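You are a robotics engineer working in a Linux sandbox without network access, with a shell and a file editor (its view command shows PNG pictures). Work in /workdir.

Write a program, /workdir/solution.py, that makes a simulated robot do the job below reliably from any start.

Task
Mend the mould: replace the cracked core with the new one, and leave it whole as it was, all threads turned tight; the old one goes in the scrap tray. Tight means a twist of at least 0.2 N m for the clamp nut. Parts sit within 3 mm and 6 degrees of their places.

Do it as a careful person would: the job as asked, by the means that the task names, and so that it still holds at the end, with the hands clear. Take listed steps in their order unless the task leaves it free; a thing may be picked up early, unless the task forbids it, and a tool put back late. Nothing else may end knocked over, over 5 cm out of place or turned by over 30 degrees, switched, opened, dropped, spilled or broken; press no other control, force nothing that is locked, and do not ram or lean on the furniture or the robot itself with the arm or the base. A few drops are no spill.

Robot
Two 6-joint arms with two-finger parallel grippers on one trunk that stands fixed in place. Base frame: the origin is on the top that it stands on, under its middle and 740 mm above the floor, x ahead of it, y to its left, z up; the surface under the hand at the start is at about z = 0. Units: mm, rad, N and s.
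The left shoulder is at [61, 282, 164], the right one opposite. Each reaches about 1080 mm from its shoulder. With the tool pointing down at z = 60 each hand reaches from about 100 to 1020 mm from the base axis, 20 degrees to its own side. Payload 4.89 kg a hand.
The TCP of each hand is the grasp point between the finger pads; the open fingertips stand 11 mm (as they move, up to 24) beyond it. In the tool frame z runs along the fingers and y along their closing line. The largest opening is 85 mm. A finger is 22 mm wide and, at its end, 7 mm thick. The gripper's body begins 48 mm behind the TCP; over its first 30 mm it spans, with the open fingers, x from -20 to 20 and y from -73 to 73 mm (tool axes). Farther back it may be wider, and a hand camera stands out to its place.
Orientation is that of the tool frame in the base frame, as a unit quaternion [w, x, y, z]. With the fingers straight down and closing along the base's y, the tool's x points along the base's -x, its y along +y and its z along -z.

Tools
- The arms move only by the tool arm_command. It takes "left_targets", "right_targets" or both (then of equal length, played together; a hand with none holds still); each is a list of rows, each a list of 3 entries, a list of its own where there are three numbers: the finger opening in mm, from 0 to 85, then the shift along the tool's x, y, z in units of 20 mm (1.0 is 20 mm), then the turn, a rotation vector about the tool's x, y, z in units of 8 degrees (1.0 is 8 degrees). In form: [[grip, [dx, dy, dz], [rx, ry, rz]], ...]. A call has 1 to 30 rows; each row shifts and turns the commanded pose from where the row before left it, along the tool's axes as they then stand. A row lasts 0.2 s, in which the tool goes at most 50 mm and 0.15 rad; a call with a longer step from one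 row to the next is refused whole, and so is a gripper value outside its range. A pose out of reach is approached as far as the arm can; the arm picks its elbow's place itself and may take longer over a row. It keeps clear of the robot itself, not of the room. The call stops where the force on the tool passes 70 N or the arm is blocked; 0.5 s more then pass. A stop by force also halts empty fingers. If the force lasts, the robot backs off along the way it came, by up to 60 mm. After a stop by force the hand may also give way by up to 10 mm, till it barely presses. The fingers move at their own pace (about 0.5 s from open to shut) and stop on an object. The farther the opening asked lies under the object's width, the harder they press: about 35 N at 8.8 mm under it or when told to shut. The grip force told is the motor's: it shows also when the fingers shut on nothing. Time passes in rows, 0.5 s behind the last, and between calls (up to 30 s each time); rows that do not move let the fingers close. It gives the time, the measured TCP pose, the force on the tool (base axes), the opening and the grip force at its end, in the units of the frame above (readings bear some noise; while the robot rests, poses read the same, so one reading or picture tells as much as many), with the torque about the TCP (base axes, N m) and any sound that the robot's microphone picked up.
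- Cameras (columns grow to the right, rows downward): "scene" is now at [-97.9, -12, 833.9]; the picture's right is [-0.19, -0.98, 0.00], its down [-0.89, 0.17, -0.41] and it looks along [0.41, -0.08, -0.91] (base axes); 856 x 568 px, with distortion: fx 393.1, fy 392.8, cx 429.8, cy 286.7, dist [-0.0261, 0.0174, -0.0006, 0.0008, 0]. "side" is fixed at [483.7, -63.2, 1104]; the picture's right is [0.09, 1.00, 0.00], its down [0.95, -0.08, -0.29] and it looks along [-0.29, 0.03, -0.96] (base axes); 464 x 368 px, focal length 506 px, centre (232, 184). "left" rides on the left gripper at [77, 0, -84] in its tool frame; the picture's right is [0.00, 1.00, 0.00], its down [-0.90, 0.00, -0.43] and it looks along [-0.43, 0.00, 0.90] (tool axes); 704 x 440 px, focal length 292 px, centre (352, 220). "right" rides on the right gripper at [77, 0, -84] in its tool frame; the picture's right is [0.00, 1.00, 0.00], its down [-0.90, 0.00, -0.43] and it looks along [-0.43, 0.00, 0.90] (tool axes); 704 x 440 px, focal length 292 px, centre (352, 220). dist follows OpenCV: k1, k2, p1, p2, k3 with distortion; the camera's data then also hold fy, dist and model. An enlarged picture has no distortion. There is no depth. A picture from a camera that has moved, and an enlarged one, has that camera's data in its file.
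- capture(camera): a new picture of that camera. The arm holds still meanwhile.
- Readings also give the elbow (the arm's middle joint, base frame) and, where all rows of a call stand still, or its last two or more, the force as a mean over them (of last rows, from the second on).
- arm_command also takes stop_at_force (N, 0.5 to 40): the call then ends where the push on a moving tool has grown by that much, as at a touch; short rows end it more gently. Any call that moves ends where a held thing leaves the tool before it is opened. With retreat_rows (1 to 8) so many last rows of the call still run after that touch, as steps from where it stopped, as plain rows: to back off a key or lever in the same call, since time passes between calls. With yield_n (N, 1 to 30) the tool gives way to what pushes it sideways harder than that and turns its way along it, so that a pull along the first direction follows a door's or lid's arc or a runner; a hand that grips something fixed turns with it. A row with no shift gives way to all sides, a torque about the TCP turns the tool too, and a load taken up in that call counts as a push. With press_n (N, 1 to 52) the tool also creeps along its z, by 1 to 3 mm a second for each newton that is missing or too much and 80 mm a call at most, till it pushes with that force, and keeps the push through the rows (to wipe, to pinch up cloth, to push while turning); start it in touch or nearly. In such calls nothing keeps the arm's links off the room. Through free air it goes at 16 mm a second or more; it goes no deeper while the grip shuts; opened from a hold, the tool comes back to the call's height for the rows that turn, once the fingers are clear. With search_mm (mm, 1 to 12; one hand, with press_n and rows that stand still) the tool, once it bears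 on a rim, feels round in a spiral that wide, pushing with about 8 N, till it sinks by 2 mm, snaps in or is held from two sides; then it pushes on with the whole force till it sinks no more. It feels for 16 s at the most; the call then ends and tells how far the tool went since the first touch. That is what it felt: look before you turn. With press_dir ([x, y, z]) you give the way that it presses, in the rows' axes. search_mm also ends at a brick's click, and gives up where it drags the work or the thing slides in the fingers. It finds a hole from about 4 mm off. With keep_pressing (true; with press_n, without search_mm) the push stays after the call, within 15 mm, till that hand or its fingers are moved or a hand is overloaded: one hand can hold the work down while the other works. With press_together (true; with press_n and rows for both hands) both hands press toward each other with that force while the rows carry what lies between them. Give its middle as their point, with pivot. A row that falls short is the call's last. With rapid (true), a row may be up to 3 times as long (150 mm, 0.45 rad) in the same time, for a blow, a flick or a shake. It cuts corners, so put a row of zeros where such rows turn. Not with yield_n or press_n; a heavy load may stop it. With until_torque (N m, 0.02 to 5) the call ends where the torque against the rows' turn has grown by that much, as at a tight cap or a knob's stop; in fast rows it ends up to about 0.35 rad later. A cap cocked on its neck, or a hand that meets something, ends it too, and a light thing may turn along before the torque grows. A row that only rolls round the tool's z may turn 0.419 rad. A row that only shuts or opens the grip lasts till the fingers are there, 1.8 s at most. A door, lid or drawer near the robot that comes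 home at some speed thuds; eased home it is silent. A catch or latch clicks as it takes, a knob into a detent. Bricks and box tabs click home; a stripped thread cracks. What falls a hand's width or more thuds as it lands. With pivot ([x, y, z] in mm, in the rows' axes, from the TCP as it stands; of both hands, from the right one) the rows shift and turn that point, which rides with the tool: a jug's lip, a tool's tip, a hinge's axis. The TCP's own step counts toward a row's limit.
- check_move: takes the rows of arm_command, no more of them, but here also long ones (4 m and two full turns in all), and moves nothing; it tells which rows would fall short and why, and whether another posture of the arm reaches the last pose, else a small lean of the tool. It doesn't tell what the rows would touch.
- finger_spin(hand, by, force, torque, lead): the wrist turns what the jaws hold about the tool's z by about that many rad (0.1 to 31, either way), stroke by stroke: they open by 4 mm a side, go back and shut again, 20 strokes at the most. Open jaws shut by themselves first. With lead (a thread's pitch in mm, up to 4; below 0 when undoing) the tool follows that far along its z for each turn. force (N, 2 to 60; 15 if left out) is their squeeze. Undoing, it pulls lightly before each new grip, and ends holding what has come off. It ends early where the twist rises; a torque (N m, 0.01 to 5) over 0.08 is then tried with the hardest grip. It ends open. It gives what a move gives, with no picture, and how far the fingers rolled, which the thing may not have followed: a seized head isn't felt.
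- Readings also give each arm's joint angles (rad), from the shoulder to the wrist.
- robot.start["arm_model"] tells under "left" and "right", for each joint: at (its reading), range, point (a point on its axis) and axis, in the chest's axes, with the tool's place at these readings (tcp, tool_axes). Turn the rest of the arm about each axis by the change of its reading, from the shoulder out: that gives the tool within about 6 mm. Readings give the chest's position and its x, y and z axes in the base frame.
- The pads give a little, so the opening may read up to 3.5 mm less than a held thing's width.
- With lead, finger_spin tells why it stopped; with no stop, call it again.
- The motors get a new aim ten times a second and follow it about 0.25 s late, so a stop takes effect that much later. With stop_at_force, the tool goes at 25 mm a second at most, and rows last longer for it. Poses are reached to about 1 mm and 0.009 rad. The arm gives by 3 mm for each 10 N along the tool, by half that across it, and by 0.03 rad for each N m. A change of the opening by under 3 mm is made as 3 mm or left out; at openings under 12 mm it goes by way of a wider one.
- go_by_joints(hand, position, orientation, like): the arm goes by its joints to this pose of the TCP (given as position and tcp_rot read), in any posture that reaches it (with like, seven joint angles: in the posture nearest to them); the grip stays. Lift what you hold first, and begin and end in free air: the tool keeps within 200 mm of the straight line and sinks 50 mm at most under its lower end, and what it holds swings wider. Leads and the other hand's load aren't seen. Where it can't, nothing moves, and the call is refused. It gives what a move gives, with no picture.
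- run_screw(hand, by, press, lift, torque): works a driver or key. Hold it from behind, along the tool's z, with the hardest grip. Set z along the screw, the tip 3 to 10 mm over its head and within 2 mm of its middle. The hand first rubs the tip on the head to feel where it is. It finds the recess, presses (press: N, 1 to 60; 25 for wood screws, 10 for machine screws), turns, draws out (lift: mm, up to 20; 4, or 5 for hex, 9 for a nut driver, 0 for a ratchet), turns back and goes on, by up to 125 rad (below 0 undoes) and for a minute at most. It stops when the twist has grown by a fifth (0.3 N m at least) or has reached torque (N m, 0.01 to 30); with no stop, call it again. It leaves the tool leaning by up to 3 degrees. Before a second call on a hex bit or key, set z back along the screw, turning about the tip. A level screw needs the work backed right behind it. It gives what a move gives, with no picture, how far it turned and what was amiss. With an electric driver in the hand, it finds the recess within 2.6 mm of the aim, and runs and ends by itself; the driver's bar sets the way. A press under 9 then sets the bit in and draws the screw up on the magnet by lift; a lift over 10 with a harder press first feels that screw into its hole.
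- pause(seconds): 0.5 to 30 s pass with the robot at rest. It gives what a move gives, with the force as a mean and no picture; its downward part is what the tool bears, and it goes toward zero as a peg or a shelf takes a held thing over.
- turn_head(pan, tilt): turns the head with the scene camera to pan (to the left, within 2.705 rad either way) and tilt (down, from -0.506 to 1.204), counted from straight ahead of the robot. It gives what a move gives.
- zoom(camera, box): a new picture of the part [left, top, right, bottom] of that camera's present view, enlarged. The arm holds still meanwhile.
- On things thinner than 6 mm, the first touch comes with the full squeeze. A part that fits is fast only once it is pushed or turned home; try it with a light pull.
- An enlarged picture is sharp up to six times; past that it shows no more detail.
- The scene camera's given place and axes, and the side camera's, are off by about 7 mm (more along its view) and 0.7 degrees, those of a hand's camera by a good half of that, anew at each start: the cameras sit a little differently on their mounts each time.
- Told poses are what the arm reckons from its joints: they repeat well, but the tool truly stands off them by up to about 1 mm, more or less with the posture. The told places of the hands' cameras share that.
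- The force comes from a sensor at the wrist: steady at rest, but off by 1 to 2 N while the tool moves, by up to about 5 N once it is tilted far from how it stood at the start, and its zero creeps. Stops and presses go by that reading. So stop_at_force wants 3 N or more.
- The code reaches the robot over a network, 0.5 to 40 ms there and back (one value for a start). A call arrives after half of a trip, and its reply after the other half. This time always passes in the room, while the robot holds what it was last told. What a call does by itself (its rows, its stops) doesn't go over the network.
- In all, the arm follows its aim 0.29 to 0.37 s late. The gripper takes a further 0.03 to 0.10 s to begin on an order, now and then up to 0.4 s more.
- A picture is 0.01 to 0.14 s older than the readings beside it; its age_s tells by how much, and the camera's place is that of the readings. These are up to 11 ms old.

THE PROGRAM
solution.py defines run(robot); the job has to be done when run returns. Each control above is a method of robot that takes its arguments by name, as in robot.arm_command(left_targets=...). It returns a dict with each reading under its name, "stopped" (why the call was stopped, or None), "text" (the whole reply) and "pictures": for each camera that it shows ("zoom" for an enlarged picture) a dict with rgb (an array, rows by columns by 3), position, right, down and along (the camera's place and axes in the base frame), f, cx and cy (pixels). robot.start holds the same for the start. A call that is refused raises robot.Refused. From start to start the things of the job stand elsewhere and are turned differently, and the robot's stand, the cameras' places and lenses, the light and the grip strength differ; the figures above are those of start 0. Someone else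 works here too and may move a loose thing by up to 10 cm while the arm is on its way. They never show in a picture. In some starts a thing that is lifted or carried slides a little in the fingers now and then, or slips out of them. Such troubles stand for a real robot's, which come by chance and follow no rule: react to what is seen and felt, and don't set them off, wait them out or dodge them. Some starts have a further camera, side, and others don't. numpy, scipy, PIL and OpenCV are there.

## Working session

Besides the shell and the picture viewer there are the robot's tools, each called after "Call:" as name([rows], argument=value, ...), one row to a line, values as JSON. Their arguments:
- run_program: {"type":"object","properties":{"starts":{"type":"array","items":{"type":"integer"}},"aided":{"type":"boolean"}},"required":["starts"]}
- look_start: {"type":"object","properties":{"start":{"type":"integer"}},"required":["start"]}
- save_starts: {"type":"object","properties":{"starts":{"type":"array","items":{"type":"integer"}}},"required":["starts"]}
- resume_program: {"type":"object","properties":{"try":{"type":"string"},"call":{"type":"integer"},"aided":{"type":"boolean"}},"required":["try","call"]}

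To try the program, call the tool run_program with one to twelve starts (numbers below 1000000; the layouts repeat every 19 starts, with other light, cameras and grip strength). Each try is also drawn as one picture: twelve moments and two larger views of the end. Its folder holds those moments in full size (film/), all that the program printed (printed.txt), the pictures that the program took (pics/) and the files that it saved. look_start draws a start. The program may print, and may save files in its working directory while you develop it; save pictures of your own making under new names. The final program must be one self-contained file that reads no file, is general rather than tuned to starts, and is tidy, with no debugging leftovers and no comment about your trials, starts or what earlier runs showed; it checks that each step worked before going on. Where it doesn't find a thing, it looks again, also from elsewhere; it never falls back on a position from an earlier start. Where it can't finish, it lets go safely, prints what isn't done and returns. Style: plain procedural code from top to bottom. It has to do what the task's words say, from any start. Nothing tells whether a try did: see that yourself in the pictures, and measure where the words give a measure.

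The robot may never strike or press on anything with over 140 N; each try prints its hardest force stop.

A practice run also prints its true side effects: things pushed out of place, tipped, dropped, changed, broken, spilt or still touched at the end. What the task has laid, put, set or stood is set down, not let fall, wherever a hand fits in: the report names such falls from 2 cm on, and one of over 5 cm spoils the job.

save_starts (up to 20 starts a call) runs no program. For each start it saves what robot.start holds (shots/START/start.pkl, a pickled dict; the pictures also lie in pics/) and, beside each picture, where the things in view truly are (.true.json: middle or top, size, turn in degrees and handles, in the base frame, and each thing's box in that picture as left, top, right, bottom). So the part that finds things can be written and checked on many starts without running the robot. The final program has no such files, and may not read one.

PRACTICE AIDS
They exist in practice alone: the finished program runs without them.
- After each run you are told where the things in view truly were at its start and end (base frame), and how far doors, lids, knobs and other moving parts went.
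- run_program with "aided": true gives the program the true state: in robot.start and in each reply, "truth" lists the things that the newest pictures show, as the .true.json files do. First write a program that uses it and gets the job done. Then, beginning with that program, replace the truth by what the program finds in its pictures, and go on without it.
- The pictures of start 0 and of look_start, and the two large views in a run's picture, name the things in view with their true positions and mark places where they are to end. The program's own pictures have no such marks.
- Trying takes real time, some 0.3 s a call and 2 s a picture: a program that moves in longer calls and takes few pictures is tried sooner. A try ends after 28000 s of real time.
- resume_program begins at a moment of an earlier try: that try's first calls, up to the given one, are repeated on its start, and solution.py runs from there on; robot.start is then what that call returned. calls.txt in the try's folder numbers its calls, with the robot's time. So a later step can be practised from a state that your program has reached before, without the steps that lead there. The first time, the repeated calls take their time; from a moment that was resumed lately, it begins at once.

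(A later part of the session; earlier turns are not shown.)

```bash
cd /workdir/dev; cat p2.py
```

```text
# ---------------------------------------------------------------- pictures

def place_camera(view):
    """Set the camera's place and axes from the told ones and the mount's measured error."""
    place, axes = view["told"]
    view["place"] = place + axes @ state["mount"][:3]
    view["axes"] = axes @ Rotation.from_rotvec(state["mount"][3:]).as_matrix()
    return view


def project(view, points):
    local = (points - view["place"]) @ view["axes"]
    return view["centre"] + view["f"] * local[..., :2] / np.maximum(local[..., 2:], 1.0)


def on_level(view, pixels, z):
    """The places at height z that these pixels look at."""
    flat = (np.asarray(pixels, float) - view["centre"]) / view["f"]
    rays = np.concatenate([flat, np.ones_like(flat[..., :1])], -1) @ view["axes"].T
    return (view["place"] + rays * (z - view["place"][2]) / np.minimum(rays[..., 2:], -0.05))[..., :2]


def ramp(value, low, high):
    return np.clip((value - low) / (high - low), 0.0, 1.0)


def finger_mask(view, shape, pose, opening):
    """1 where the gripper does not stand in the camera's way."""
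    mask, tip, half = np.ones(shape, np.uint8), tip_reach(opening), opening / 2.0
    finger = np.concatenate([grid((-12, 12), (half - 1, half + 9), tip + 1),
                             grid((-12, 12), (half - 2, half + 14), tip - 38)])
    link = np.concatenate([grid((-18, 18), (half - 6, half + 20), tip - 34), grid((20, 0), (8, 85), -50)])
    palm = grid((24, 0), (-70, 70), -44)
    for part in (finger, finger * [1, -1, 1], link, link * [1, -1, 1], palm):
        corners = project(view, pose[:3] + part @ orient(pose[3], pose[4]).T)
        cv2.fillConvexPoly(mask, cv2.convexHull(corners.round().astype(np.int32)), 0)
    return cv2.erode(mask, np.ones((7, 7), np.uint8)).astype(np.float32)


def develop(picture, pose, opening):
    """Turn a picture into layers that tell how much each pixel looks like each material."""
    view = place_camera({"told": (np.array(picture["position"], float),
                                  np.array([picture[k] for k in ("right", "down", "along")], float).T),
                         "f": float(picture["f"]), "centre": np.array([picture["cx"], picture["cy"]]) - 0.5})
    rgb = np.asarray(picture["rgb"], np.float32)
    red, green, blue = cv2.split(cv2.GaussianBlur(rgb, (0, 0), 0.9) + 6.0)
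    warm, yellow = np.log(red / green), np.log(green / blue)
    mat = (warm < -0.2) & (yellow > 0.03) & (green > 60)
    if mat.mean() > 0.1:
        state["tint"] = (np.median(warm[mat]) - MAT_COLOUR[0], np.median(yellow[mat]) - MAT_COLOUR[1],
                         np.median(green[mat]))
    warm, yellow, level = warm - state["tint"][0], yellow - state["tint"][1], green / state["tint"][2]
    glare = ramp(np.minimum(red, green), 235, 255)
    grey = ramp(warm, -0.16, -0.08) * ramp(warm, 0.24, 0.14) * ramp(np.abs(yellow - 0.04), 0.3, 0.2)
    layers = {
        "free": finger_mask(view, green.shape, pose, opening),
        "light": cv2.GaussianBlur(rgb[..., 0], (0, 0), 0.6) + 12.0,
        "mat": ramp(np.hypot(warm - MAT_COLOUR[0], yellow - MAT_COLOUR[1]), 0.2, 0.12) * ramp(level, 0.15, 0.25),
        "brass": np.maximum(ramp(yellow - warm, 0.12, 0.3) * ramp(warm, -0.12, -0.04) * ramp(yellow, 0.2, 0.4),
                            glare * ramp(yellow, 0.0, 0.15)),
        "copper": ramp(warm, 0.2, 0.35) * ramp(yellow, 0.25, 0.4) * ramp(level, 0.15, 0.3),
        "red": ramp(warm, 0.3, 0.5) * ramp(yellow, 0.35, 0.25),
        "rust": ramp(warm, 0.12, 0.22) * ramp(yellow, 0.1, 0.2) * ramp(warm - yellow, 0.4, 0.25) * ramp(level, 1.2, 0.9),
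        "steel": np.maximum(grey * ramp(level, 0.25, 0.4), glare),
        "paper": grey * ramp(level, 0.55, 0.75),
        "black": ramp(level, 0.7, 0.5) * ramp(warm, -0.22, -0.14) * ramp(warm, 0.25, 0.15)}
    view.update({name: layer.astype(np.float32) for name, layer in layers.items()})
    return view


def look():
    picture = state["robot"].capture(camera=HAND)["pictures"][HAND]
    return develop(picture, measured()[0], float(reading("opening")))


def rings(radii, z, count=12, at=(0.0, 0.0)):
    return np.array([(*(at + r * unit(360.0 * (i + 0.5 * k) / count)), z)
                     for k, r in enumerate(radii) for i in range(count)])


def share(views, layer, points, poses, need=0.6):
    """The layer's mean over a thing's points for each pose (x, y, yaw); NaN where too few are in sight."""
    c, s = np.cos(np.radians(poses[:, 2:])), np.sin(np.radians(poses[:, 2:]))
    places = np.stack(np.broadcast_arrays(poses[:, :1] + c * points[:, 0] - s * points[:, 1],
                                          poses[:, 1:2] + s * points[:, 0] + c * points[:, 1], points[:, 2]), -1)
    total = weight = 0.0
    for view in views:
        pixels = project(view, places).astype(np.float32)
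        free = cv2.remap(view["free"], pixels, None, cv2.INTER_NEAREST)
        total = total + (free * cv2.remap(view[layer], pixels, None, cv2.INTER_LINEAR,
                                          borderMode=cv2.BORDER_REPLICATE)).sum(1)
        weight = weight + free.sum(1)
    return np.where(weight >= need * len(points), total / np.maximum(weight, 1e-6), np.nan)


def poses_around(pose, reach, step, turn=0.0, turn_step=1.0):
    shifts = np.arange(-np.floor(reach / step), reach / step + 1e-6) * step
    turns = np.arange(-np.floor(turn / turn_step), turn / turn_step + 1e-6) * turn_step
    return np.asarray(pose, float) + np.stack(np.meshgrid(shifts, shifts, turns), -1).reshape(-1, 3)


def rate(score, poses):
    values = [score(poses[i:i + 8000]) for i in range(0, len(poses), 8000)]
    return np.nan_to_num(np.concatenate([np.zeros(0), *values]), nan=-1.0)


def best_fit(score, poses, step, turn_step=0.0, rounds=3):
    """The pose that scores highest, refined between the given ones, and its score."""
    for _ in range(rounds):
        best = poses[rate(score, poses).argmax()]
        step, turn_step = step / 2.0, turn_step / 2.0
        poses = poses_around(best, 2 * step, step, 2 * turn_step, turn_step or 1.0)
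    values = rate(score, poses)
    return poses[values.argmax()], float(values.max())


def seeds(view, mask, z, step, turns=(0.0,)):
    """Poses on a grid, wherever the mask's pixels fall on the level z over the bench."""
    rows, columns = np.nonzero(mask & (view["free"] > 0))
    cells = np.unique((on_level(view, np.stack([columns, rows], -1), z) / step).round(), axis=0) * step
    cells = cells[(cells[:, 0] > BENCH[0]) & (cells[:, 0] < BENCH[1]) & (np.abs(cells[:, 1]) < BENCH[2])]
    return np.array([(*cell, turn) for cell in cells for turn in turns]).reshape(-1, 3)


def hole_edge(view, radius, z, poses, width=0.8):
    """How much darker it is just inside a circle than just outside it, from 0 to 1."""
    inner = share([view], "light", rings([radius - width], z, 24), poses, 1.0)
    outer = share([view], "light", rings([radius + width], z, 24), poses, 1.0)
    return 1.0 - inner / outer


def centre_of_hole(view, xy, radius, z, reach):
    pose, value = best_fit(lambda poses: hole_edge(view, radius, z, poses),
                           poses_around([*xy, 0.0], reach, 0.5), 0.5)
    return pose[:2] if value > 0.15 else None


# ---------------------------------------------------------------- finding things

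def find_leaflet(views):
    """The middle of the leaflet's foot and the way it leans."""
    lean = np.array([np.cos(np.radians(63.0)), 0.0, np.sin(np.radians(63.0))])

    def sheet(places):
        return np.array([up * lean + [0.0, aside, 0.0] for aside, up in places])

    inside = sheet([(a, 5) for a in range(-200, 201, 25)] + [(a, up) for a in (-204, 204) for up in range(20, 200, 25)])
    outside = np.concatenate([grid([-7], range(-200, 201, 25), 0),
                              sheet([(a, up) for a in (-218, 218) for up in range(20, 200, 25)])])
    body = sheet([(a, up) for a in range(-180, 181, 60) for up in range(20, 200, 50)])

    def score(poses):
        return (share(views, "paper", inside, poses) + share(views, "mat", outside, poses)
                + 1.0 - share(views, "mat", body, poses)) / 3.0

    poses = np.array([(x, y, yaw) for x in range(150, 660, 8) for y in range(-400, 520, 40)
                      for yaw in range(-45, 46, 3)], float)
    pose = poses[rate(score, poses).argmax()]
    poses = np.concatenate([poses_around([*(pose[:2] + aside * unit(pose[2] + 90)), pose[2]], 6, 3, 3, 1.5)
                            for aside in range(-160, 161, 10)])
    pose, value = best_fit(score, poses, 4.0, 1.5)
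    return pose if value > 0.65 else None


def mould_score(view, poses):
    nuts = [share([view], "brass", rings((7, 11), NUT_TOP, 8, (side * STUD_OFFSET, 0)), poses) for side in (-1, 1)]
    ring = share([view], "black", rings((15, 22), 111), poses)
    sprue = share([view], "steel", rings([5.5], SPRUE_TOP, 8), poses)
    return (nuts[0] * nuts[1]) ** 0.5 * (0.7 * ring + 0.3 * sprue)


def find_mould(views):
    """The closed mould, by its two brass nuts and the black ring between them."""
    best = (None, 0.5)
    for view in views:
        dark = cv2.morphologyEx((view["black"] > 0.5).astype(np.uint8), cv2.MORPH_CLOSE, np.ones((15, 15)))
        poses = seeds(view, dark > 0, 111, 5.0)
        poses = poses[rate(lambda p: share([view], "black", rings((15, 22), 111), p)
                           * share([view], "steel", rings([4.0], SPRUE_TOP, 6), p), poses) > 0.25]
        if len(poses):
            poses = np.concatenate([poses + [0, 0, yaw] for yaw in range(0, 180, 4)])
            best = max(best, best_fit(lambda p: mould_score(view, p), poses, 5.0, 4.0), key=lambda fit: fit[1])
    return best[0]


def mould_marks(view):
    """The stud ends and the sprue's bore as (along, z, pixel), as far as they are in sight."""
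    pose, value = best_fit(lambda p: mould_score(view, p), poses_around(world["mould"], 24, 3, 6, 3), 3.0, 3.0)
    marks = []
    for along, z, radius in ((-STUD_OFFSET, NUT_TOP, 4.3), (STUD_OFFSET, NUT_TOP, 4.3), (0.0, SPRUE_TOP, 2.1)):
        xy = pose[:2] + along * unit(pose[2])
        layer, radii = ("brass", (7, 10, 12)) if along else ("steel", (4, 6, 7))
        xy = best_fit(lambda p: share([view], layer, rings(radii, z), p) * hole_edge(view, radius, z, p),
                      poses_around([*xy, 0.0], 9, 0.75), 0.75, rounds=0)[0][:2]
        xy = centre_of_hole(view, xy, radius, z, 1.0) if value > 0.4 else None
        if xy is not None:
            marks.append((along, z, project(view, np.array([*xy, z]))))
    return marks


def calibrate(views):
    """Solve for the camera's mount and the mould's place together; returns the misfit in pixels."""
    sightings = [(view, mould_marks(view)) for view in views]
    if sum(len(marks) >= 2 for _, marks in sightings) < 3:
        return np.inf

    def misses(values):
        state["mount"], world["mould"] = values[:6], values[6:]
        found = [project(place_camera(view), np.array([*on_mould(along), z])) - pixel
                 for view, marks in sightings for along, z, pixel in marks]
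        return np.concatenate([*found, values[:3] / 12.0, values[3:6] / 0.02])

    fit = least_squares(misses, [*state["mount"], *world["mould"]], loss="soft_l1", f_scale=0.7,
                        x_scale=[1, 1, 1, 0.01, 0.01, 0.01, 1, 1, 1])
    return float(np.percentile(np.abs(misses(fit.x)[:-6]), 80))


def find_trays(view):
    """The red tray as a list of (pose, score), empty unless it is in full view."""
    outline = np.array([(x, y) for x in (-55, -28, 0, 28, 55) for y in (-50, 50)]
                       + [(x, y) for x in (-65, 65) for y in (-40, -14, 14, 40)], float)
    inward = np.sign(outline) * (np.abs(outline) == [65, 50])
    inside = np.concatenate([np.c_[outline - 4 * inward, np.full(18, 32.0)], np.c_[outline * 0.7, np.full(18, 4.0)]])
    outside = np.c_[outline + 5 * inward, np.full(18, 32.0)]
    red = cv2.erode((view["red"] > 0.5).astype(np.uint8), np.ones((9, 9))) > 0
    poses = seeds(view, red, 10, 8.0, range(0, 180, 10))
    if not len(poses):
        return []
    pose, value = best_fit(lambda p: share([view], "red", inside, p, 0.6) - 0.4 * share([view], "red", outside, p, 0.5),
                           poses, 8.0, 10.0)
    return [(pose, value)] if value > 0.7 else []


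def find_plates(view, yaw):
    """The cavity plate on the bench as a list of (pose, score), turned as near to yaw as its shape allows."""
    def ring(poses):
        return share([view], "black", rings((15, 22), 41), poses)

    def score(poses):
        bushes = [share([view], "copper", rings((10, 12.5), 36, 8, (side * STUD_OFFSET, 0)), poses) for side in (-1, 1)]
        return ring(poses) * np.sqrt(np.fmax(*bushes) * np.fmin(*bushes))

    poses = seeds(view, view["steel"] > 0.5, 46, 4.0)
    poses = poses[rate(ring, poses) > 0.6]
    if not len(poses):
        return []
    pose, value = best_fit(score, np.concatenate([poses + [0, 0, yaw + t] for t in range(-90, 90, 4)]), 4.0, 4.0)
    middle = centre_of_hole(view, pose[:2], 2.1, 46, 4.0)
    if value < 0.6 or middle is None:
        return []
    ends = [(side, centre_of_hole(view, middle + side * STUD_OFFSET * unit(pose[2]), 7.3, 36, 5.0)) for side in (-1, 1)]
    way = sum((side * (end - middle) for side, end in ends if end is not None), unit(pose[2]) * 1e-3)
    return [(np.array([*middle, pose[2] + (np.degrees(np.arctan2(way[1], way[0])) - pose[2] + 180) % 360 - 180]), value)]


def find_round_parts(view, kind, floor=0.0):
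    """All nuts or cores that stand upright on the level given, as a list of (pose, score)."""
    top, radius, bore = floor + kind["height"], kind["radius"], kind["bore"]
    face = rings((bore + 2.5, radius - 2.5), top)
    sectors = np.array_split(rings([bore + 2.5], top, 16), 8)

    def score(poses):
        dimmest = np.min([share([view], "light", sector, poses, 1.0) for sector in sectors], 0)
        hole = 1.0 - share([view], "light", rings([bore * 0.4], top, 4), poses) / dimmest
        edge = 1.0 - share([view], kind["colour"], rings([radius + 5.0], top, 16), poses, 0.4)
        return share([view], kind["colour"], face, poses, 0.9) * ramp(hole, 0.05, 0.35) * ramp(edge, 0.0, 0.6)

    light = view["light"]
    pits = (light < 0.85 * cv2.blur(light, (21, 21))) & (cv2.blur(view[kind["colour"]], (21, 21)) > 0.15)
    poses, found = seeds(view, pits, top, 1.5), []
    values = rate(score, poses)
    while len(poses) and values.max() > 0.5:
        best = poses[values.argmax()]
        xy = centre_of_hole(view, best[:2], bore, top, 1.5)
        if xy is not None:
            found.append((np.array([*xy, 0.0]), float(values.max())))
        values[np.linalg.norm(poses[:, :2] - best[:2], axis=1) < radius] = 0.0
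    return found


def spot(name, views):
    """Note where a thing stands on the bench, if one of the views shows it; returns whether one does."""
    kind, known = KINDS[THINGS[name]], world["things"].get(name)
    boxes, sightings = obstacles([name]), []
    for view in views:
        if THINGS[name] == "tray":
            sightings += find_trays(view)
        elif THINGS[name] == "plate":
            sightings += find_plates(view, known["yaw"])
        else:
            for pose, value in find_round_parts(view, kind):
                sight = np.linspace([*pose[:2], kind["height"]], view["place"], 40)
                around = share([view], "mat", rings([kind["radius"] + 14], kind["height"], 16), pose[None], 0.3)[0]
                if clearance(sight, boxes) > 0 and around > 0.3:
                    sightings.append((pose, value))
    if not sightings:
        return False
    pose = max(sightings, key=lambda s: s[1] - (np.linalg.norm(s[0][:2] - known["xy"]) / 500 if known else 0))[0]
    world["things"][name] = {"xy": pose[:2], "yaw": pose[2], "floor": 0.0}
    return True


def sits_at(view, xy, z, bore):
    """Whether a part's bore is seen where it is when the part is home."""
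    hole = centre_of_hole(view, xy, bore, z, 5.0)
    return hole is not None and np.linalg.norm(hole - xy) < 1.6
```

```bash
cd /workdir/dev; cat p3.py; cat hooks.py; cat t1.py; cat ds.py
```

```text
# ---------------------------------------------------------------- handling

def survey_view(number):
    x, y, yaw = SURVEY[number]
    if not state["load"]:
        state["grip"][HAND] = 85
    if world["leaflet"] is None:
        move(z=max(aim()[2], SURVEY_HEIGHT))
        move(xy=(x, y), z=SURVEY_HEIGHT, yaw=yaw, rest=2)
    else:
        travel([x, y, SURVEY_HEIGHT, yaw, 0.0])
    return look()


def search(name):
    """Look for a thing from above where it was last known, then from all over the bench."""
    known = world["things"].get(name)
    if not state["load"]:
        state["grip"][HAND] = 85
    if known:
        yaws = sorted(yaws_at(known["xy"], 90.0, aim()[3]), key=lambda yaw: abs(yaw - aim()[3]))
        for yaw in yaws:
            if travel([*known["xy"], 230.0, yaw, 0.0]) and spot(name, [look()]):
                return
    for number in range(len(SURVEY)):
        if spot(name, [survey_view(number)]):
            return
    raise Failed("the %s is not to be found" % name)


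def take_hold(name, xy, floor, yaw=0.0):
    """Shut the fingers on a thing that stands at xy; returns whether they hold it."""
    kind = KINDS[THINGS[name]]
    set_grip(0)
    if not grips(kind):
        set_grip(kind["opening"])
        return False
    pose, rot = measured()
    foot = rot.T @ (np.array([*xy, floor]) - pose[:3]) * [1, 0, 1]
    state["load"] = {"name": name, "kind": kind, "foot": foot, "tilt": round(aim()[4] / 5) * 5.0, "turn": pose[3] - yaw}
    world["things"].pop(name, None)
    return True


def let_go(rise):
    kind, state["load"] = state["load"]["kind"], None
    set_grip(kind["opening"])
    move(z=aim()[2] + rise, step=15.0, rest=2)


def holding_pose(xy, floor, yaw):
    """The hand's pose when what it carries stands upright at xy."""
    load = state["load"]
    return np.array([*(np.array([*xy, floor]) - orient(yaw, load["tilt"]) @ load["foot"]), yaw, load["tilt"]])


def grasps(name):
    """Poses for taking a thing from the bench, best first."""
    thing, kind = world["things"][name], KINDS[THINGS[name]]
    plate = THINGS[name] == "plate"
    poses = []
    for tilt in (0,) if plate else (0, 15, -15, 30, -30):
        pads = np.array([*thing["xy"], thing["floor"] + kind["hang"] - PAD_DEPTH + 11 * abs(np.sin(np.radians(tilt)))])
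        for yaw in yaws_at(thing["xy"], 180.0, thing["yaw"]) if plate else yaws_at(thing["xy"]):
            poses.append(np.array([*(pads - PAD_DEPTH * orient(yaw, tilt)[:, 2]), yaw, tilt]))
    return ranked(poses, hand_shape(kind["opening"]), [name], [*thing["xy"], thing["floor"] + kind["height"]])


def pick_up(name):
    """Take a thing from the bench, going by a fresh look from just above it."""
    kind = KINDS[THINGS[name]]
    above = kind["height"] + 14 + tip_reach(kind["opening"]) - kind["hang"]
    for _ in range(8):
        state["grip"][HAND] = kind["opening"]
        expected = world["things"][name]
        pose = approach(grasps(name), above)
        if pose is None:
            raise Failed("the %s is out of reach" % name)
        if not spot(name, [look()]):
            search(name)
            continue
        thing = world["things"][name]
        shift, turn = thing["xy"] - expected["xy"], thing["yaw"] - expected["yaw"]
        if np.linalg.norm(shift) > 3.5 or abs(turn) > 4:
            continue
        move(xy=pose[:2] + shift, yaw=pose[3] + turn)
        line_up(pose[:2] + shift)
        if not feel_to(pose[2], 6.0, 4.0) and take_hold(name, thing["xy"], thing["floor"], thing["yaw"]):
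            return
        move(z=pose[2] + above, step=15.0)
    raise Failed("the %s could not be picked up" % name)


def parking_poses():
    """Poses that set the load down on bare mat near the mould with room all round, best first."""
    kind = state["load"]["kind"]
    length, width = kind["box"]
    shape, boxes = np.concatenate([hand_shape(kind["opening"]), load_shape()]), obstacles()
    yaws = range(-60, 181, 30) if length > width else (0, 90, 180)
    places = np.array([(x, y, yaw) for x in range(120, 500, 20) for y in range(-340, 340, 20) for yaw in yaws], float)
    outline = grid(np.linspace(-length - 10, length + 10, 7), np.linspace(-width - 10, width + 10, 4), 0.0)
    bare = np.max([rate(lambda p: share([view], "mat", outline, p, 1.0), places) for view in world["views"]], 0)
    rated = []
    for x, y, yaw in places[bare > 0.9]:
        if np.linalg.norm((x, y) - ARM_BASE[HAND]) > 310 and abs(yaw - heading((x, y))) < ROLL_RANGE - 15:
            pose = holding_pose((x, y), 0.0, yaw)
            room = clearance(hand_points(pose, shape), boxes)
            if room > 12:
                away = np.linalg.norm((x, y) - aim()[:2]) + abs(yaw - aim()[3]) / 6
                rated.append((8 * min(room, 40) - away, pose))
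    return [pose for _, pose in sorted(rated, key=lambda entry: -entry[0])]


def set_aside():
    """Set the load down on a free part of the bench and see that it stands there."""
    name, load = state["load"]["name"], state["load"]
    tried = []
    for _ in range(4):
        poses = [pose for pose in parking_poses() if all(np.linalg.norm(pose[:2] - xy) > 70 for xy in tried)]
        pose = approach(poses, 28.0)
        if pose is None:
            break
        if feel_to(pose[2] - 8, 4.0) and aim()[2] < pose[2] + 11:
            xy = (pose[:3] + orient(*pose[3:]) @ load["foot"])[:2]
            world["things"][name] = {"xy": xy, "yaw": pose[3] - load["turn"], "floor": 0.0}
            let_go(load["kind"]["height"] + 20)
            if not spot(name, [look()]):
                search(name)
            return
        tried.append(pose[:2])
        move(z=pose[2] + 60)
    raise Failed("there is no free place for the " + name)


def recover():
    """Find what has slipped from the fingers."""
    load, state["load"] = state["load"], None
    world["things"][load["name"]] = {"xy": aim()[:2], "yaw": aim()[3] - load["turn"], "floor": 0.0}
    move(z=aim()[2] + 40)
    search(load["name"])


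def park():
    try:
        set_aside()
    except Dropped:
        recover()


def bring(name, fit):
    """Carry a thing from the bench to its place; 'fit' puts it there and tells whether it did."""
    for _ in range(8):
        try:
            if not state["load"]:
                pick_up(name)
            if state["load"]["tilt"] == 0 and fit():
                return
            if state["load"]:
                set_aside()
        except Dropped:
            recover()
    raise Failed("the %s could not be put in its place" % name)


def go_over_mould(xy, z, yaws):
    for yaw in yaws:
        if travel([*xy, z, yaw, 0.0]):
            return
    raise Failed("there is no way to the mould")


def lengthwise():
    """The turns of the hand that close the fingers across the mould, nearest first."""
    return sorted(yaws_at(on_mould(0), 180.0, world["mould"][2]), key=lambda yaw: abs(yaw - aim()[3]))


def view_of_mould(xy):
    state["grip"][HAND] = 85
    go_over_mould(xy, 170.0, sorted(yaws_at(xy, 180.0, world["mould"][2] + 90), key=lambda yaw: abs(yaw - aim()[3])))
    return look()


def lower_onto(xy, floor, yaw, slack, force):
    """Lower the load over the pins or the stud at xy; returns whether it came to rest within slack of the floor."""
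    pose = holding_pose(xy, floor, yaw)
    go_over_mould(pose[:2], state["load"]["foot"][2] + 136, [yaw])
    move(z=pose[2] + state["load"]["lead"], step=10.0, stop_at_force=force)
    line_up(pose[:2])
    feel_to(pose[2] - 5, force, 2.5)
    if aim()[2] > pose[2] + 2.5:
        play([aim()] * 3, press_n=force + 4, search_mm=3)
    if aim()[2] < pose[2] + slack:
        return True
    move(z=state["load"]["foot"][2] + 136, step=8.0)
    return False


# ---------------------------------------------------------------- the job

def find_everything():
    views = [survey_view(0)]
    if fold_left_arm() and fold_left_arm():
        raise Failed("the left arm could not be moved out of the way")
    for number in range(1, len(SURVEY)):
        views.append(survey_view(number))
        if number >= 2:
            world["mould"] = find_mould(views)
            world["leaflet"] = find_leaflet([view for view in views if view["axes"][0, 2] > 0.3])
            if world["mould"] is not None and world["leaflet"] is not None:
                break
    if world["mould"] is None:
        raise Failed("the mould is not to be found")
    close = []
    for z in (175.0, 195.0):
        for yaw in sorted(yaws_at(on_mould(0), 90.0, world["mould"][2]), key=lambda yaw: (z - 185) * -yaw):
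            if travel([*on_mould(0), z, yaw, 0.0]):
                close.append(look())
        if calibrate(close) < 1.0:
            break
    else:
        raise Failed("the mould could not be measured")
    world["views"] = [place_camera(view) for view in views + close]
    if world["leaflet"] is not None:
        again = find_leaflet([view for view in views if view["axes"][0, 2] > 0.3])
        world["leaflet"] = world["leaflet"] if again is None else again
    for name in ("scrap tray", "new core"):
        if not spot(name, world["views"]):
            search(name)


def take_nut_off(name, side):
    xy, nut = on_mould(side * STUD_OFFSET), KINDS["nut"]
    first, last = heading(xy) - ROLL_RANGE, heading(xy) + ROLL_RANGE
    state["grip"][HAND] = nut["opening"]
    go_over_mould(xy, 158.0, [first])
    line_up(xy)
    z = NUT_SEAT + nut["hang"]
    if feel_to(z, 6.0, 4.0):
        raise Failed("the fingers do not get round the " + name)
    for stroke in range(12):
        set_grip(0)
        if not grips(nut):
            raise Failed("the fingers do not find the " + name)
        if stroke == 0:
            move(yaw=first + 24, turn=4.0)
        z = min(z + PITCH * (last - first) / 360, NUT_SEAT + nut["hang"] + 7.5)
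        move(z=z, yaw=last, turn=23.0)
        if stroke >= 5 and not feel_to(z + 5, 4.0, 1.5) and take_hold(name, xy, aim()[2] - nut["hang"]):
            return
        set_grip(38)
        move(xy=xy, z=z, yaw=first, turn=23.0)
    raise Failed("the %s does not come off" % name)


def lift_off(z):
    """Draw what the hand holds straight up from its pins."""
    if feel_to(z, 30.0, 5.0):
        raise Failed("the %s sticks" % state["load"]["name"])


def remove_nut(name, side):
    take_nut_off(name, side)
    try:
        lift_off(162.0)
        set_aside()
    except Dropped:
        recover()


def remove_plate():
    plate = KINDS["plate"]
    state["grip"][HAND] = plate["opening"]
    go_over_mould(on_mould(0), 155.0, lengthwise())
    line_up(on_mould(0))
    if feel_to(PLATE_SEAT + plate["hang"], 6.0, 5.0) or not take_hold("cavity plate", on_mould(0), PLATE_SEAT,
                                                                      world["mould"][2]):
        raise Failed("the cavity plate could not be gripped")
    try:
        lift_off(160.0)
        world["closed"] = False
        set_aside()
    except Dropped:
        world["closed"] = False
        recover()


def cracked_pocket():
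    """The place of the core that is rust brown instead of bright."""
    for _ in range(3):
        view = view_of_mould(on_mould(0))
        places = np.array([(*on_mould(side * POCKET_OFFSET), 0.0) for side in (-1, 1)])
        rust = share([view], "rust", rings((6, 9), POCKET_FLOOR + 26), places)
        if abs(rust[0] - rust[1]) > 0.4:
            return places[rust.argmax(), :2]
        move(yaw=aim()[3] + (180 if aim()[3] < heading(on_mould(0)) else -180) * 0.6, turn=20.0)
    raise Failed("neither core looks cracked")


def put_in_tray():
    """Stand the load on the tray's floor; returns whether it is there."""
    load = state["load"]
    for _ in range(5):
        tray = world["things"]["scrap tray"]
        poses = []
        for along, across in ((0, 0), (25, 0), (-25, 0), (25, 12), (-25, 12), (25, -12), (-25, -12)):
            xy = tray["xy"] + along * unit(tray["yaw"]) + across * unit(tray["yaw"] + 90)
            for tilt in (0, 15, -15, 30, -30):
                for yaw in yaws_at(xy, 30.0, tray["yaw"]):
                    foot = np.array([*xy, 4.0 + 15 * abs(np.sin(np.radians(tilt)))])
                    pose = np.array([*(foot - orient(yaw, tilt) @ load["foot"]), yaw, tilt])
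                    low = hand_points(pose, hand_shape(load["kind"]["opening"]))
                    low = low[low[:, 2] < 37, :2] - tray["xy"]
                    if (np.abs(low @ np.array([unit(tray["yaw"]), unit(tray["yaw"] + 90)]).T) < (54, 39)).all():
                        poses.append(pose)
        pose = approach(ranked(poses, hand_shape(load["kind"]["opening"]), ["scrap tray"]), 60.0)
        if pose is None:
            raise Failed("the scrap tray is out of reach")
        if not spot("scrap tray", [look()]):
            search("scrap tray")
        elif np.linalg.norm(world["things"]["scrap tray"]["xy"] - tray["xy"]) < 9:
            move(z=pose[2] + 40, step=15.0)
            if feel_to(pose[2] - 10, 4.0) and aim()[2] < pose[2] + 12:
                xy = (pose[:3] + orient(*pose[3:]) @ load["foot"])[:2]
                let_go(70.0)
                view = look()
                if share([view], "red", rings([24], 4.0), np.array([[*xy, 0.0]]))[0] > 0.3:
                    return True
                world["things"][load["name"]] = {"xy": xy, "yaw": 0.0, "floor": 0.0}
                search("scrap tray")
                search(load["name"])
                return False
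            move(z=pose[2] + 60)
    return False


def scrap_core(xy):
    core = KINDS["scrap"]
    state["grip"][HAND] = 42
    go_over_mould(xy, 150.0, lengthwise())
    line_up(xy)
    if feel_to(POCKET_FLOOR + core["hang"], 6.0, 5.0) or not take_hold("cracked core", xy, POCKET_FLOOR):
        raise Failed("the cracked core could not be gripped")
    try:
        lift_off(130.0)
    except Dropped:
        recover()
    bring("cracked core", put_in_tray)


def fit_core(xy):
    state["load"]["lead"] = 38.0
    if not lower_onto(xy, POCKET_FLOOR, lengthwise()[0], 9.0, 8.0):
        return False
    let_go(60.0)
    if not sits_at(view_of_mould(xy), xy, POCKET_FLOOR + 26, 3.1):
        raise Failed("the new core does not sit in its pocket")
    return True


def fit_plate():
    state["load"]["lead"] = 62.0
    yaw = world["mould"][2] + state["load"]["turn"]
    if not lower_onto(on_mould(0), PLATE_SEAT, yaws_at(on_mould(0), 360.0, yaw)[0], 9.0, 14.0):
        return False
    let_go(70.0)
    world["closed"] = True
    view = view_of_mould(on_mould(0))
    if not (sits_at(view, on_mould(0), SPRUE_TOP, 2.1)
            and all(sits_at(view, on_mould(side * STUD_OFFSET), NUT_SEAT, 7.3) for side in (-1, 1))):
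        raise Failed("the cavity plate does not sit on the mould")
    return True


def fit_nut(name, side):
    xy, nut = on_mould(side * STUD_OFFSET), KINDS["nut"]
    first, last = heading(xy) + ROLL_RANGE, heading(xy) - ROLL_RANGE
    seated = NUT_SEAT + nut["hang"]
    state["load"]["lead"] = 22.0
    if not lower_onto(xy, NUT_SEAT + 7.5, first, 4.8, 4.0):
        return False
    state["load"] = None
    move(xy=xy, z=aim()[2] - 2.0, yaw=last, turn=16.0, until_torque=0.15)
    for _ in range(12):
        set_grip(38)
        move(xy=xy, z=seated + 2.0, yaw=first, turn=23.0)
        set_grip(0)
        if not grips(nut):
            raise Failed("the fingers do not find the " + name)
        if "torque" in move(z=seated + 0.4, yaw=last, turn=23.0, until_torque=0.15) and tighten(xy, seated):
            break
    else:
        raise Failed("the %s does not turn tight" % name)
    set_grip(nut["opening"])
    move(z=160.0, step=15.0, rest=2)
    if not sits_at(look(), xy, NUT_TOP, 4.3):
        raise Failed("the %s is not down on its bush" % name)
    return True


def tighten(xy, z):
    """Turn the nut slowly with a fresh grip; returns whether it stood the full twist."""
    set_grip(38)
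    move(xy=xy, z=z + 0.3, yaw=heading(xy) + 40, turn=23.0)
    line_up(xy)
    set_grip(0)
    return "torque" in move(yaw=aim()[3] - 60, turn=2.2, until_torque=TWIST)


def mend_mould(done):
    nuts = (("first nut", -1), ("second nut", 1))
    find_everything()
    for name, side in nuts:
        remove_nut(name, side)
    remove_plate()
    pocket = cracked_pocket()
    scrap_core(pocket)
    done.append("cracked core in the scrap tray")
    bring("new core", lambda: fit_core(pocket))
    done.append("new core in its pocket")
    bring("cavity plate", fit_plate)
    done.append("cavity plate back on")
    for name, side in nuts:
        bring(name, lambda: fit_nut(name, side))
        done.append(name + " tight")


def withdraw():
    """Put down whatever is still held and lift the open hand clear."""
    try:
        if state["load"]:
            set_aside()
    except (Failed, Dropped):
        state["load"] = None
        if reading("opening") > 10:
            feel_to(20.0, 4.0, 5.0)
    state["load"] = None
    set_grip(min(85.0, max(44.0, float(reading("opening")) + 18)))
    move(z=max(aim()[2], 240.0))


def run(robot):
    state.update(robot=robot, reply=robot.start, aim={}, rot={}, grip={"left": 85, "right": 85}, load=None,
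                 mount=np.zeros(6), tint=(0.0, 0.0, 140.0))
    world.update(mould=None, leaflet=None, closed=True, things={}, views=[])
    resync("left")
    resync("right")
    steps = ["cracked core in the scrap tray", "new core in its pocket", "cavity plate back on",
             "first nut tight", "second nut tight"]
    done = []
    try:
        mend_mould(done)
        print("Done: the mould is whole with the new core, and the cracked one is in the scrap tray.")
    except (Failed, robot.Refused) as reason:
        print("Stopped: %s. Not done: %s." % (reason, "; ".join(step for step in steps if step not in done)))
    withdraw()


# ---- development hooks
import json,time,traceback,functools
np.set_printoptions(precision=1, suppress=True, linewidth=200)
_logf=open('log.txt','w')
def _log(*a):
    print(f"[{state['reply']['t']:.1f} c{state.get('calls',0)}]"+'  '*state.get('depth',0),*a,file=_logf);_logf.flush()
class _Robot:
    def __init__(s,r):s.r=r;s.start=r.start;s.Refused=r.Refused
    def __getattr__(s,n):
        f=getattr(s.r,n)
        def g(**k):
            state['calls']=state.get('calls',0)+1
            r=f(**k)
            if n=='capture':
                p=r['pictures'][k['camera']];state['n']=state.get('n',0)+1
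                tag=traceback.extract_stack()[-3].name if len(traceback.extract_stack())>3 else ''
                nm=f"d{state['n']:03d}_{tag}"
                cv2.imwrite(nm+'.png',np.asarray(p['rgb'])[...,::-1])
                d={a:(v.tolist() if hasattr(v,'tolist') else v) for a,v in p.items() if a!='rgb'}
                d.update(truth=r.get('truth',[]),pose=measured()[0].tolist(),opening=state['reply']['right_opening'],mount=list(map(float,state['mount'])),
                    world=json.loads(json.dumps({a:v for a,v in world.items() if a!='views'},default=lambda o:o.tolist())))
                json.dump(d,open(nm+'.json','w'))
                state['truth']=[t for t in r.get('truth',[]) if 'centre' in t]
                _log('PIC',nm,' '.join(f"{t['name'][:7]}{[int(c) for c in t['centre']]}"+(f"T{t['tilt']}" if t['tilt']>2 else '') for t in state['truth'] if t['name'] in('clamp nut','new core','cracked core','cavity plate','scrap tray')))
            elif n=='arm_command':
                h='left' if 'left_targets' in k else 'right';o={a:v for a,v in k.items() if 'targets' not in a}
                old=state['reply'];state['reply']=r
                if o or r['stopped']:
                    _log('cmd',o,'m',measured(h)[0],'F',r[h+'_wrist_force'],'Tz',r[h+'_torque'][2],'o',r[h+'_opening'],(r['stopped'] or '')[:200 if 'search_mm' in o else 75])
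                    if 'search_mm' in o:_log(r['text'][:500].replace('\n',' '))
                if r['stopped'] and 'left the tool' in r['stopped']:print('SLIP',state['load'] and state['load']['name'],r['t'],measured()[0])
            elif n=='check_move' and 'short' in r['text']:_log('chk',r['text'][:130])
            return r
        return g
def _wrap(name,show=lambda r:r):
    f=globals()[name]
    def g(*a,**k):
        args=[x for x in a if isinstance(x,(str,int,float,np.ndarray))]
        _log('>',name,*args);state['depth']=state.get('depth',0)+1
        try:r=f(*a,**k)
        except BaseException as e:
            state['depth']-=1;_log('!',name,type(e).__name__,e);raise
        state['depth']-=1
        if r is not None:_log('<',name,show(r))
        return r
    globals()[name]=g
for _n in 'search pick_up set_aside recover bring lower_onto remove_nut remove_plate cracked_pocket put_in_tray scrap_core fit_core fit_plate fit_nut tighten approach withdraw'.split():
    if _n in globals():_wrap(_n)
_wrap('calibrate',lambda r:(round(r,2),state['mount'][:3],np.degrees(state['mount'][3:]),world['mould']))
_wrap('find_leaflet');_wrap('take_hold',lambda r:(r,state['load'] and state['load']['foot'],state['reply']['right_opening'],state['reply']['right_grip_force']))
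_spot=spot
def spot(name,views):
    r=_spot(name,views);_log('spot',name,r,world['things'].get(name) if r else '');return r
_sits=sits_at
def sits_at(view,xy,z,bore):
    h=centre_of_hole(view,xy,bore,z,5.0);r=_sits(view,xy,z,bore);_log('sits',z,None if h is None else (h-xy).round(2).tolist(),r);return r
_run=run
def run(robot):
    _run(_Robot(robot))
import sys,time;sys.path.insert(0,'/workdir/dev')
from ds import *
exec(open('/workdir/dev/p1.py').read()+open('/workdir/dev/p2.py').read()+open('/workdir/dev/p3.py').read())
np.set_printoptions(precision=1,suppress=True,linewidth=200)
def dv(f):
    d=loadd(f);v=develop(d,d['pose'],d['opening']);v['d']=d;return v
def setup(r,verbose=True):
    state.update(mount=np.zeros(6),tint=(0,0,140),load=None);world.clear();world.update(things={},closed=True,leaflet=None)
    S=[dv(f) for f in sorted(glob.glob(r+'/d*survey.png'))]
    world['mould']=find_mould(S)
    C=[dv(f) for f in sorted(glob.glob(r+'/d*calib.png'))]
    e=calibrate(C)
    T={t['name']:t for v in S for t in v['d']['truth'] if 'centre' in t}
    for v in S:place_camera(v)
    t=T['leaflet'];a=t['yaw']+90;world['leaflet']=np.array([*(np.array(t['centre'][:2])-96*unit(a)),a])
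    return S,C,T
if __name__=='__main__':
  for r in RUNS:
    S,C,T=setup(r)
    l=find_leaflet([v for v in S if v['axes'][0,2]>0.3])
    print(r[-11:],'leaflet',None if l is None else l-world['leaflet'],end=' ')
    for n in('scrap tray','new core'):
        o=[]
        for v in S+C:
            world['things'].pop(n,None)
            o.append(str((world['things'][n]['xy']-T[n]['centre'][:2]).round().astype(int)) if spot(n,[v]) else '-')
        print(n,' '.join(o[:8]),end=' | ')
    o=[]
    for f in sorted(glob.glob(r+'/d*hover_newcore.png')+glob.glob(r+'/d*placed_newcore.png')):
        v=dv(f);t=truth(v['d'],'new core');world['things'].pop('new core',None)
        o.append(str((world['things']['new core']['xy']-t[0]['centre'][:2])) if spot('new core',[v]) and t else '-')
    print('\n     hover',' '.join(o))
import json,glob,numpy as np,cv2
def loadd(f):
    d=json.load(open(f[:-4]+'.json'))
    for k in('position','right','down','along','pose'):
        if k in d:d[k]=np.array(d[k],float)
    d['rgb']=cv2.imread(f)[...,::-1].copy()
    d['file']=f
    return d
def truth(d,name):
    return [t for t in d['truth'] if t['name']==name and 'centre' in t]
RUNS=sorted(r for r in glob.glob('/workdir/runs/01[567]_*') if glob.glob(r+'/d*calib.png'))
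```

```bash
cd /workdir; ls runs; ls runs/015_start1; cat dev/mont.py; nproc; free -g
```

```text
002_start0
003_start0
004_start0
005_start0
006_start0
007_start0
008_start0
009_start0
010_start0
011_start0
012_start0
013_start0
014_start3
015_start1
016_start11
016_start16
016_start5
016_start8
017_start10
017_start12
017_start13
017_start15
017_start17
017_start2
017_start3
017_start4
017_start5
017_start6
017_start7
017_start9
calls.txt
d001_survey.json
d001_survey.png
d002_scene.json
d002_scene.png
d003_survey.json
d003_survey.png
d004_survey.json
d004_survey.png
d005_survey.json
d005_survey.png
d006_survey.json
d006_survey.png
d007_survey.json
d007_survey.png
d008_calib.json
d008_calib.png
d009_calib.json
d009_calib.png
d010_calib.json
d010_calib.png
d011_calib.json
d011_calib.png
d012_calib.json
d012_calib.png
d013_calib.json
d013_calib.png
d014_calib.json
d014_calib.png
d015_calib.json
d015_calib.png
d016_calib.json
d016_calib.png
d017_calib.json
d017_calib.png
d018_overnut.json
d018_overnut.png
d019_broke.json
d019_broke.png
d020_held_clampnut_off.json
d020_held_clampnut_off.png
d021_held_clampnut_lifted.json
d021_held_clampnut_lifted.png
d022_held_clampnut_overspot.json
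d022_held_clampnut_overspot.png
d023_placed_clampnut.json
d023_placed_clampnut.png
d024_overnut.json
d024_overnut.png
d025_broke.json
d025_broke.png
d026_held_clampnut_off.json
d026_held_clampnut_off.png
d027_held_clampnut_lifted.json
d027_held_clampnut_lifted.png
d028_held_clampnut_overspot.json
d028_held_clampnut_overspot.png
d029_placed_clampnut.json
d029_placed_clampnut.png
d030_overplate.json
d030_overplate.png
d031_held_cavityplate_grasp.json
d031_held_cavityplate_grasp.png
d032_held_cavityplate_lifted.json
d032_held_cavityplate_lifted.png
d033_held_cavityplate_overspot.json
d033_held_cavityplate_overspot.png
d034_placed_cavityplate.json
d034_placed_cavityplate.png
d035_cores.json
d035_cores.png
d036_cores.json
d036_cores.png
d037_overcracked.json
d037_overcracked.png
d038_held_crackedcore_grasp.json
d038_held_crackedcore_grasp.png
d039_held_crackedcore_lifted.json
d039_held_crackedcore_lifted.png
d040_held_crackedcore_overtray.json
d040_held_crackedcore_overtray.png
d041_intray.json
d041_intray.png
d042_traydone.json
d042_traydone.png
d043_hover_newcore.json
d043_hover_newcore.png
d044_held_newcore_grasp.json
d044_held_newcore_grasp.png
d045_held_newcore_lifted.json
d045_held_newcore_lifted.png
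d046_held_newcore_overpocket.json
d046_held_newcore_overpocket.png
d047_held_newcore_in.json
d047_held_newcore_in.png
d048_coredone.json
d048_coredone.png
d049_hover_cavityplate.json
d049_hover_cavityplate.png
d050_held_cavityplate_grasp.json
d050_held_cavityplate_grasp.png
d051_held_cavityplate_lifted.json
d051_held_cavityplate_lifted.png
d052_held_cavityplate_overpillars.json
d052_held_cavityplate_overpillars.png
d053_held_cavityplate_on.json
d053_held_cavityplate_on.png
d054_platedone.json
d054_platedone.png
d055_hover_clampnut.json
d055_hover_clampnut.png
d056_held_clampnut_grasp.json
d056_held_clampnut_grasp.png
d057_held_clampnut_lifted.json
d057_held_clampnut_lifted.png
d058_held_clampnut_overstud.json
d058_held_clampnut_overstud.png
d059_held_clampnut_started.json
d059_held_clampnut_started.png
d060_nutdone.json
d060_nutdone.png
d061_hover_clampnut.json
d061_hover_clampnut.png
d062_held_clampnut_grasp.json
d062_held_clampnut_grasp.png
d063_held_clampnut_lifted.json
d063_held_clampnut_lifted.png
d064_held_clampnut_overstud.json
d064_held_clampnut_overstud.png
d065_held_clampnut_started.json
d065_held_clampnut_started.png
d066_nutdone.json
d066_nutdone.png
d067_final.json
d067_final.png
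film
film.png
pics
printed.txt
solution.py
import sys
from PIL import Image
out=sys.argv[1];cols=int(sys.argv[2]);w=int(sys.argv[3]);fs=sys.argv[4:]
ims=[Image.open(f).convert('RGB') for f in fs]
ims=[i.resize((w,int(i.height*w/i.width)),Image.LANCZOS) for i in ims]
h=max(i.height for i in ims)
W=Image.new('RGB',(w*cols,h*((len(ims)+cols-1)//cols)))
for k,i in enumerate(ims):W.paste(i,((k%cols)*w,(k//cols)*h))
W.save(out)
2
               total        used        free      shared  buff/cache   available
Mem:               3           0           3           0           0           3
Swap:              0           0           0
```

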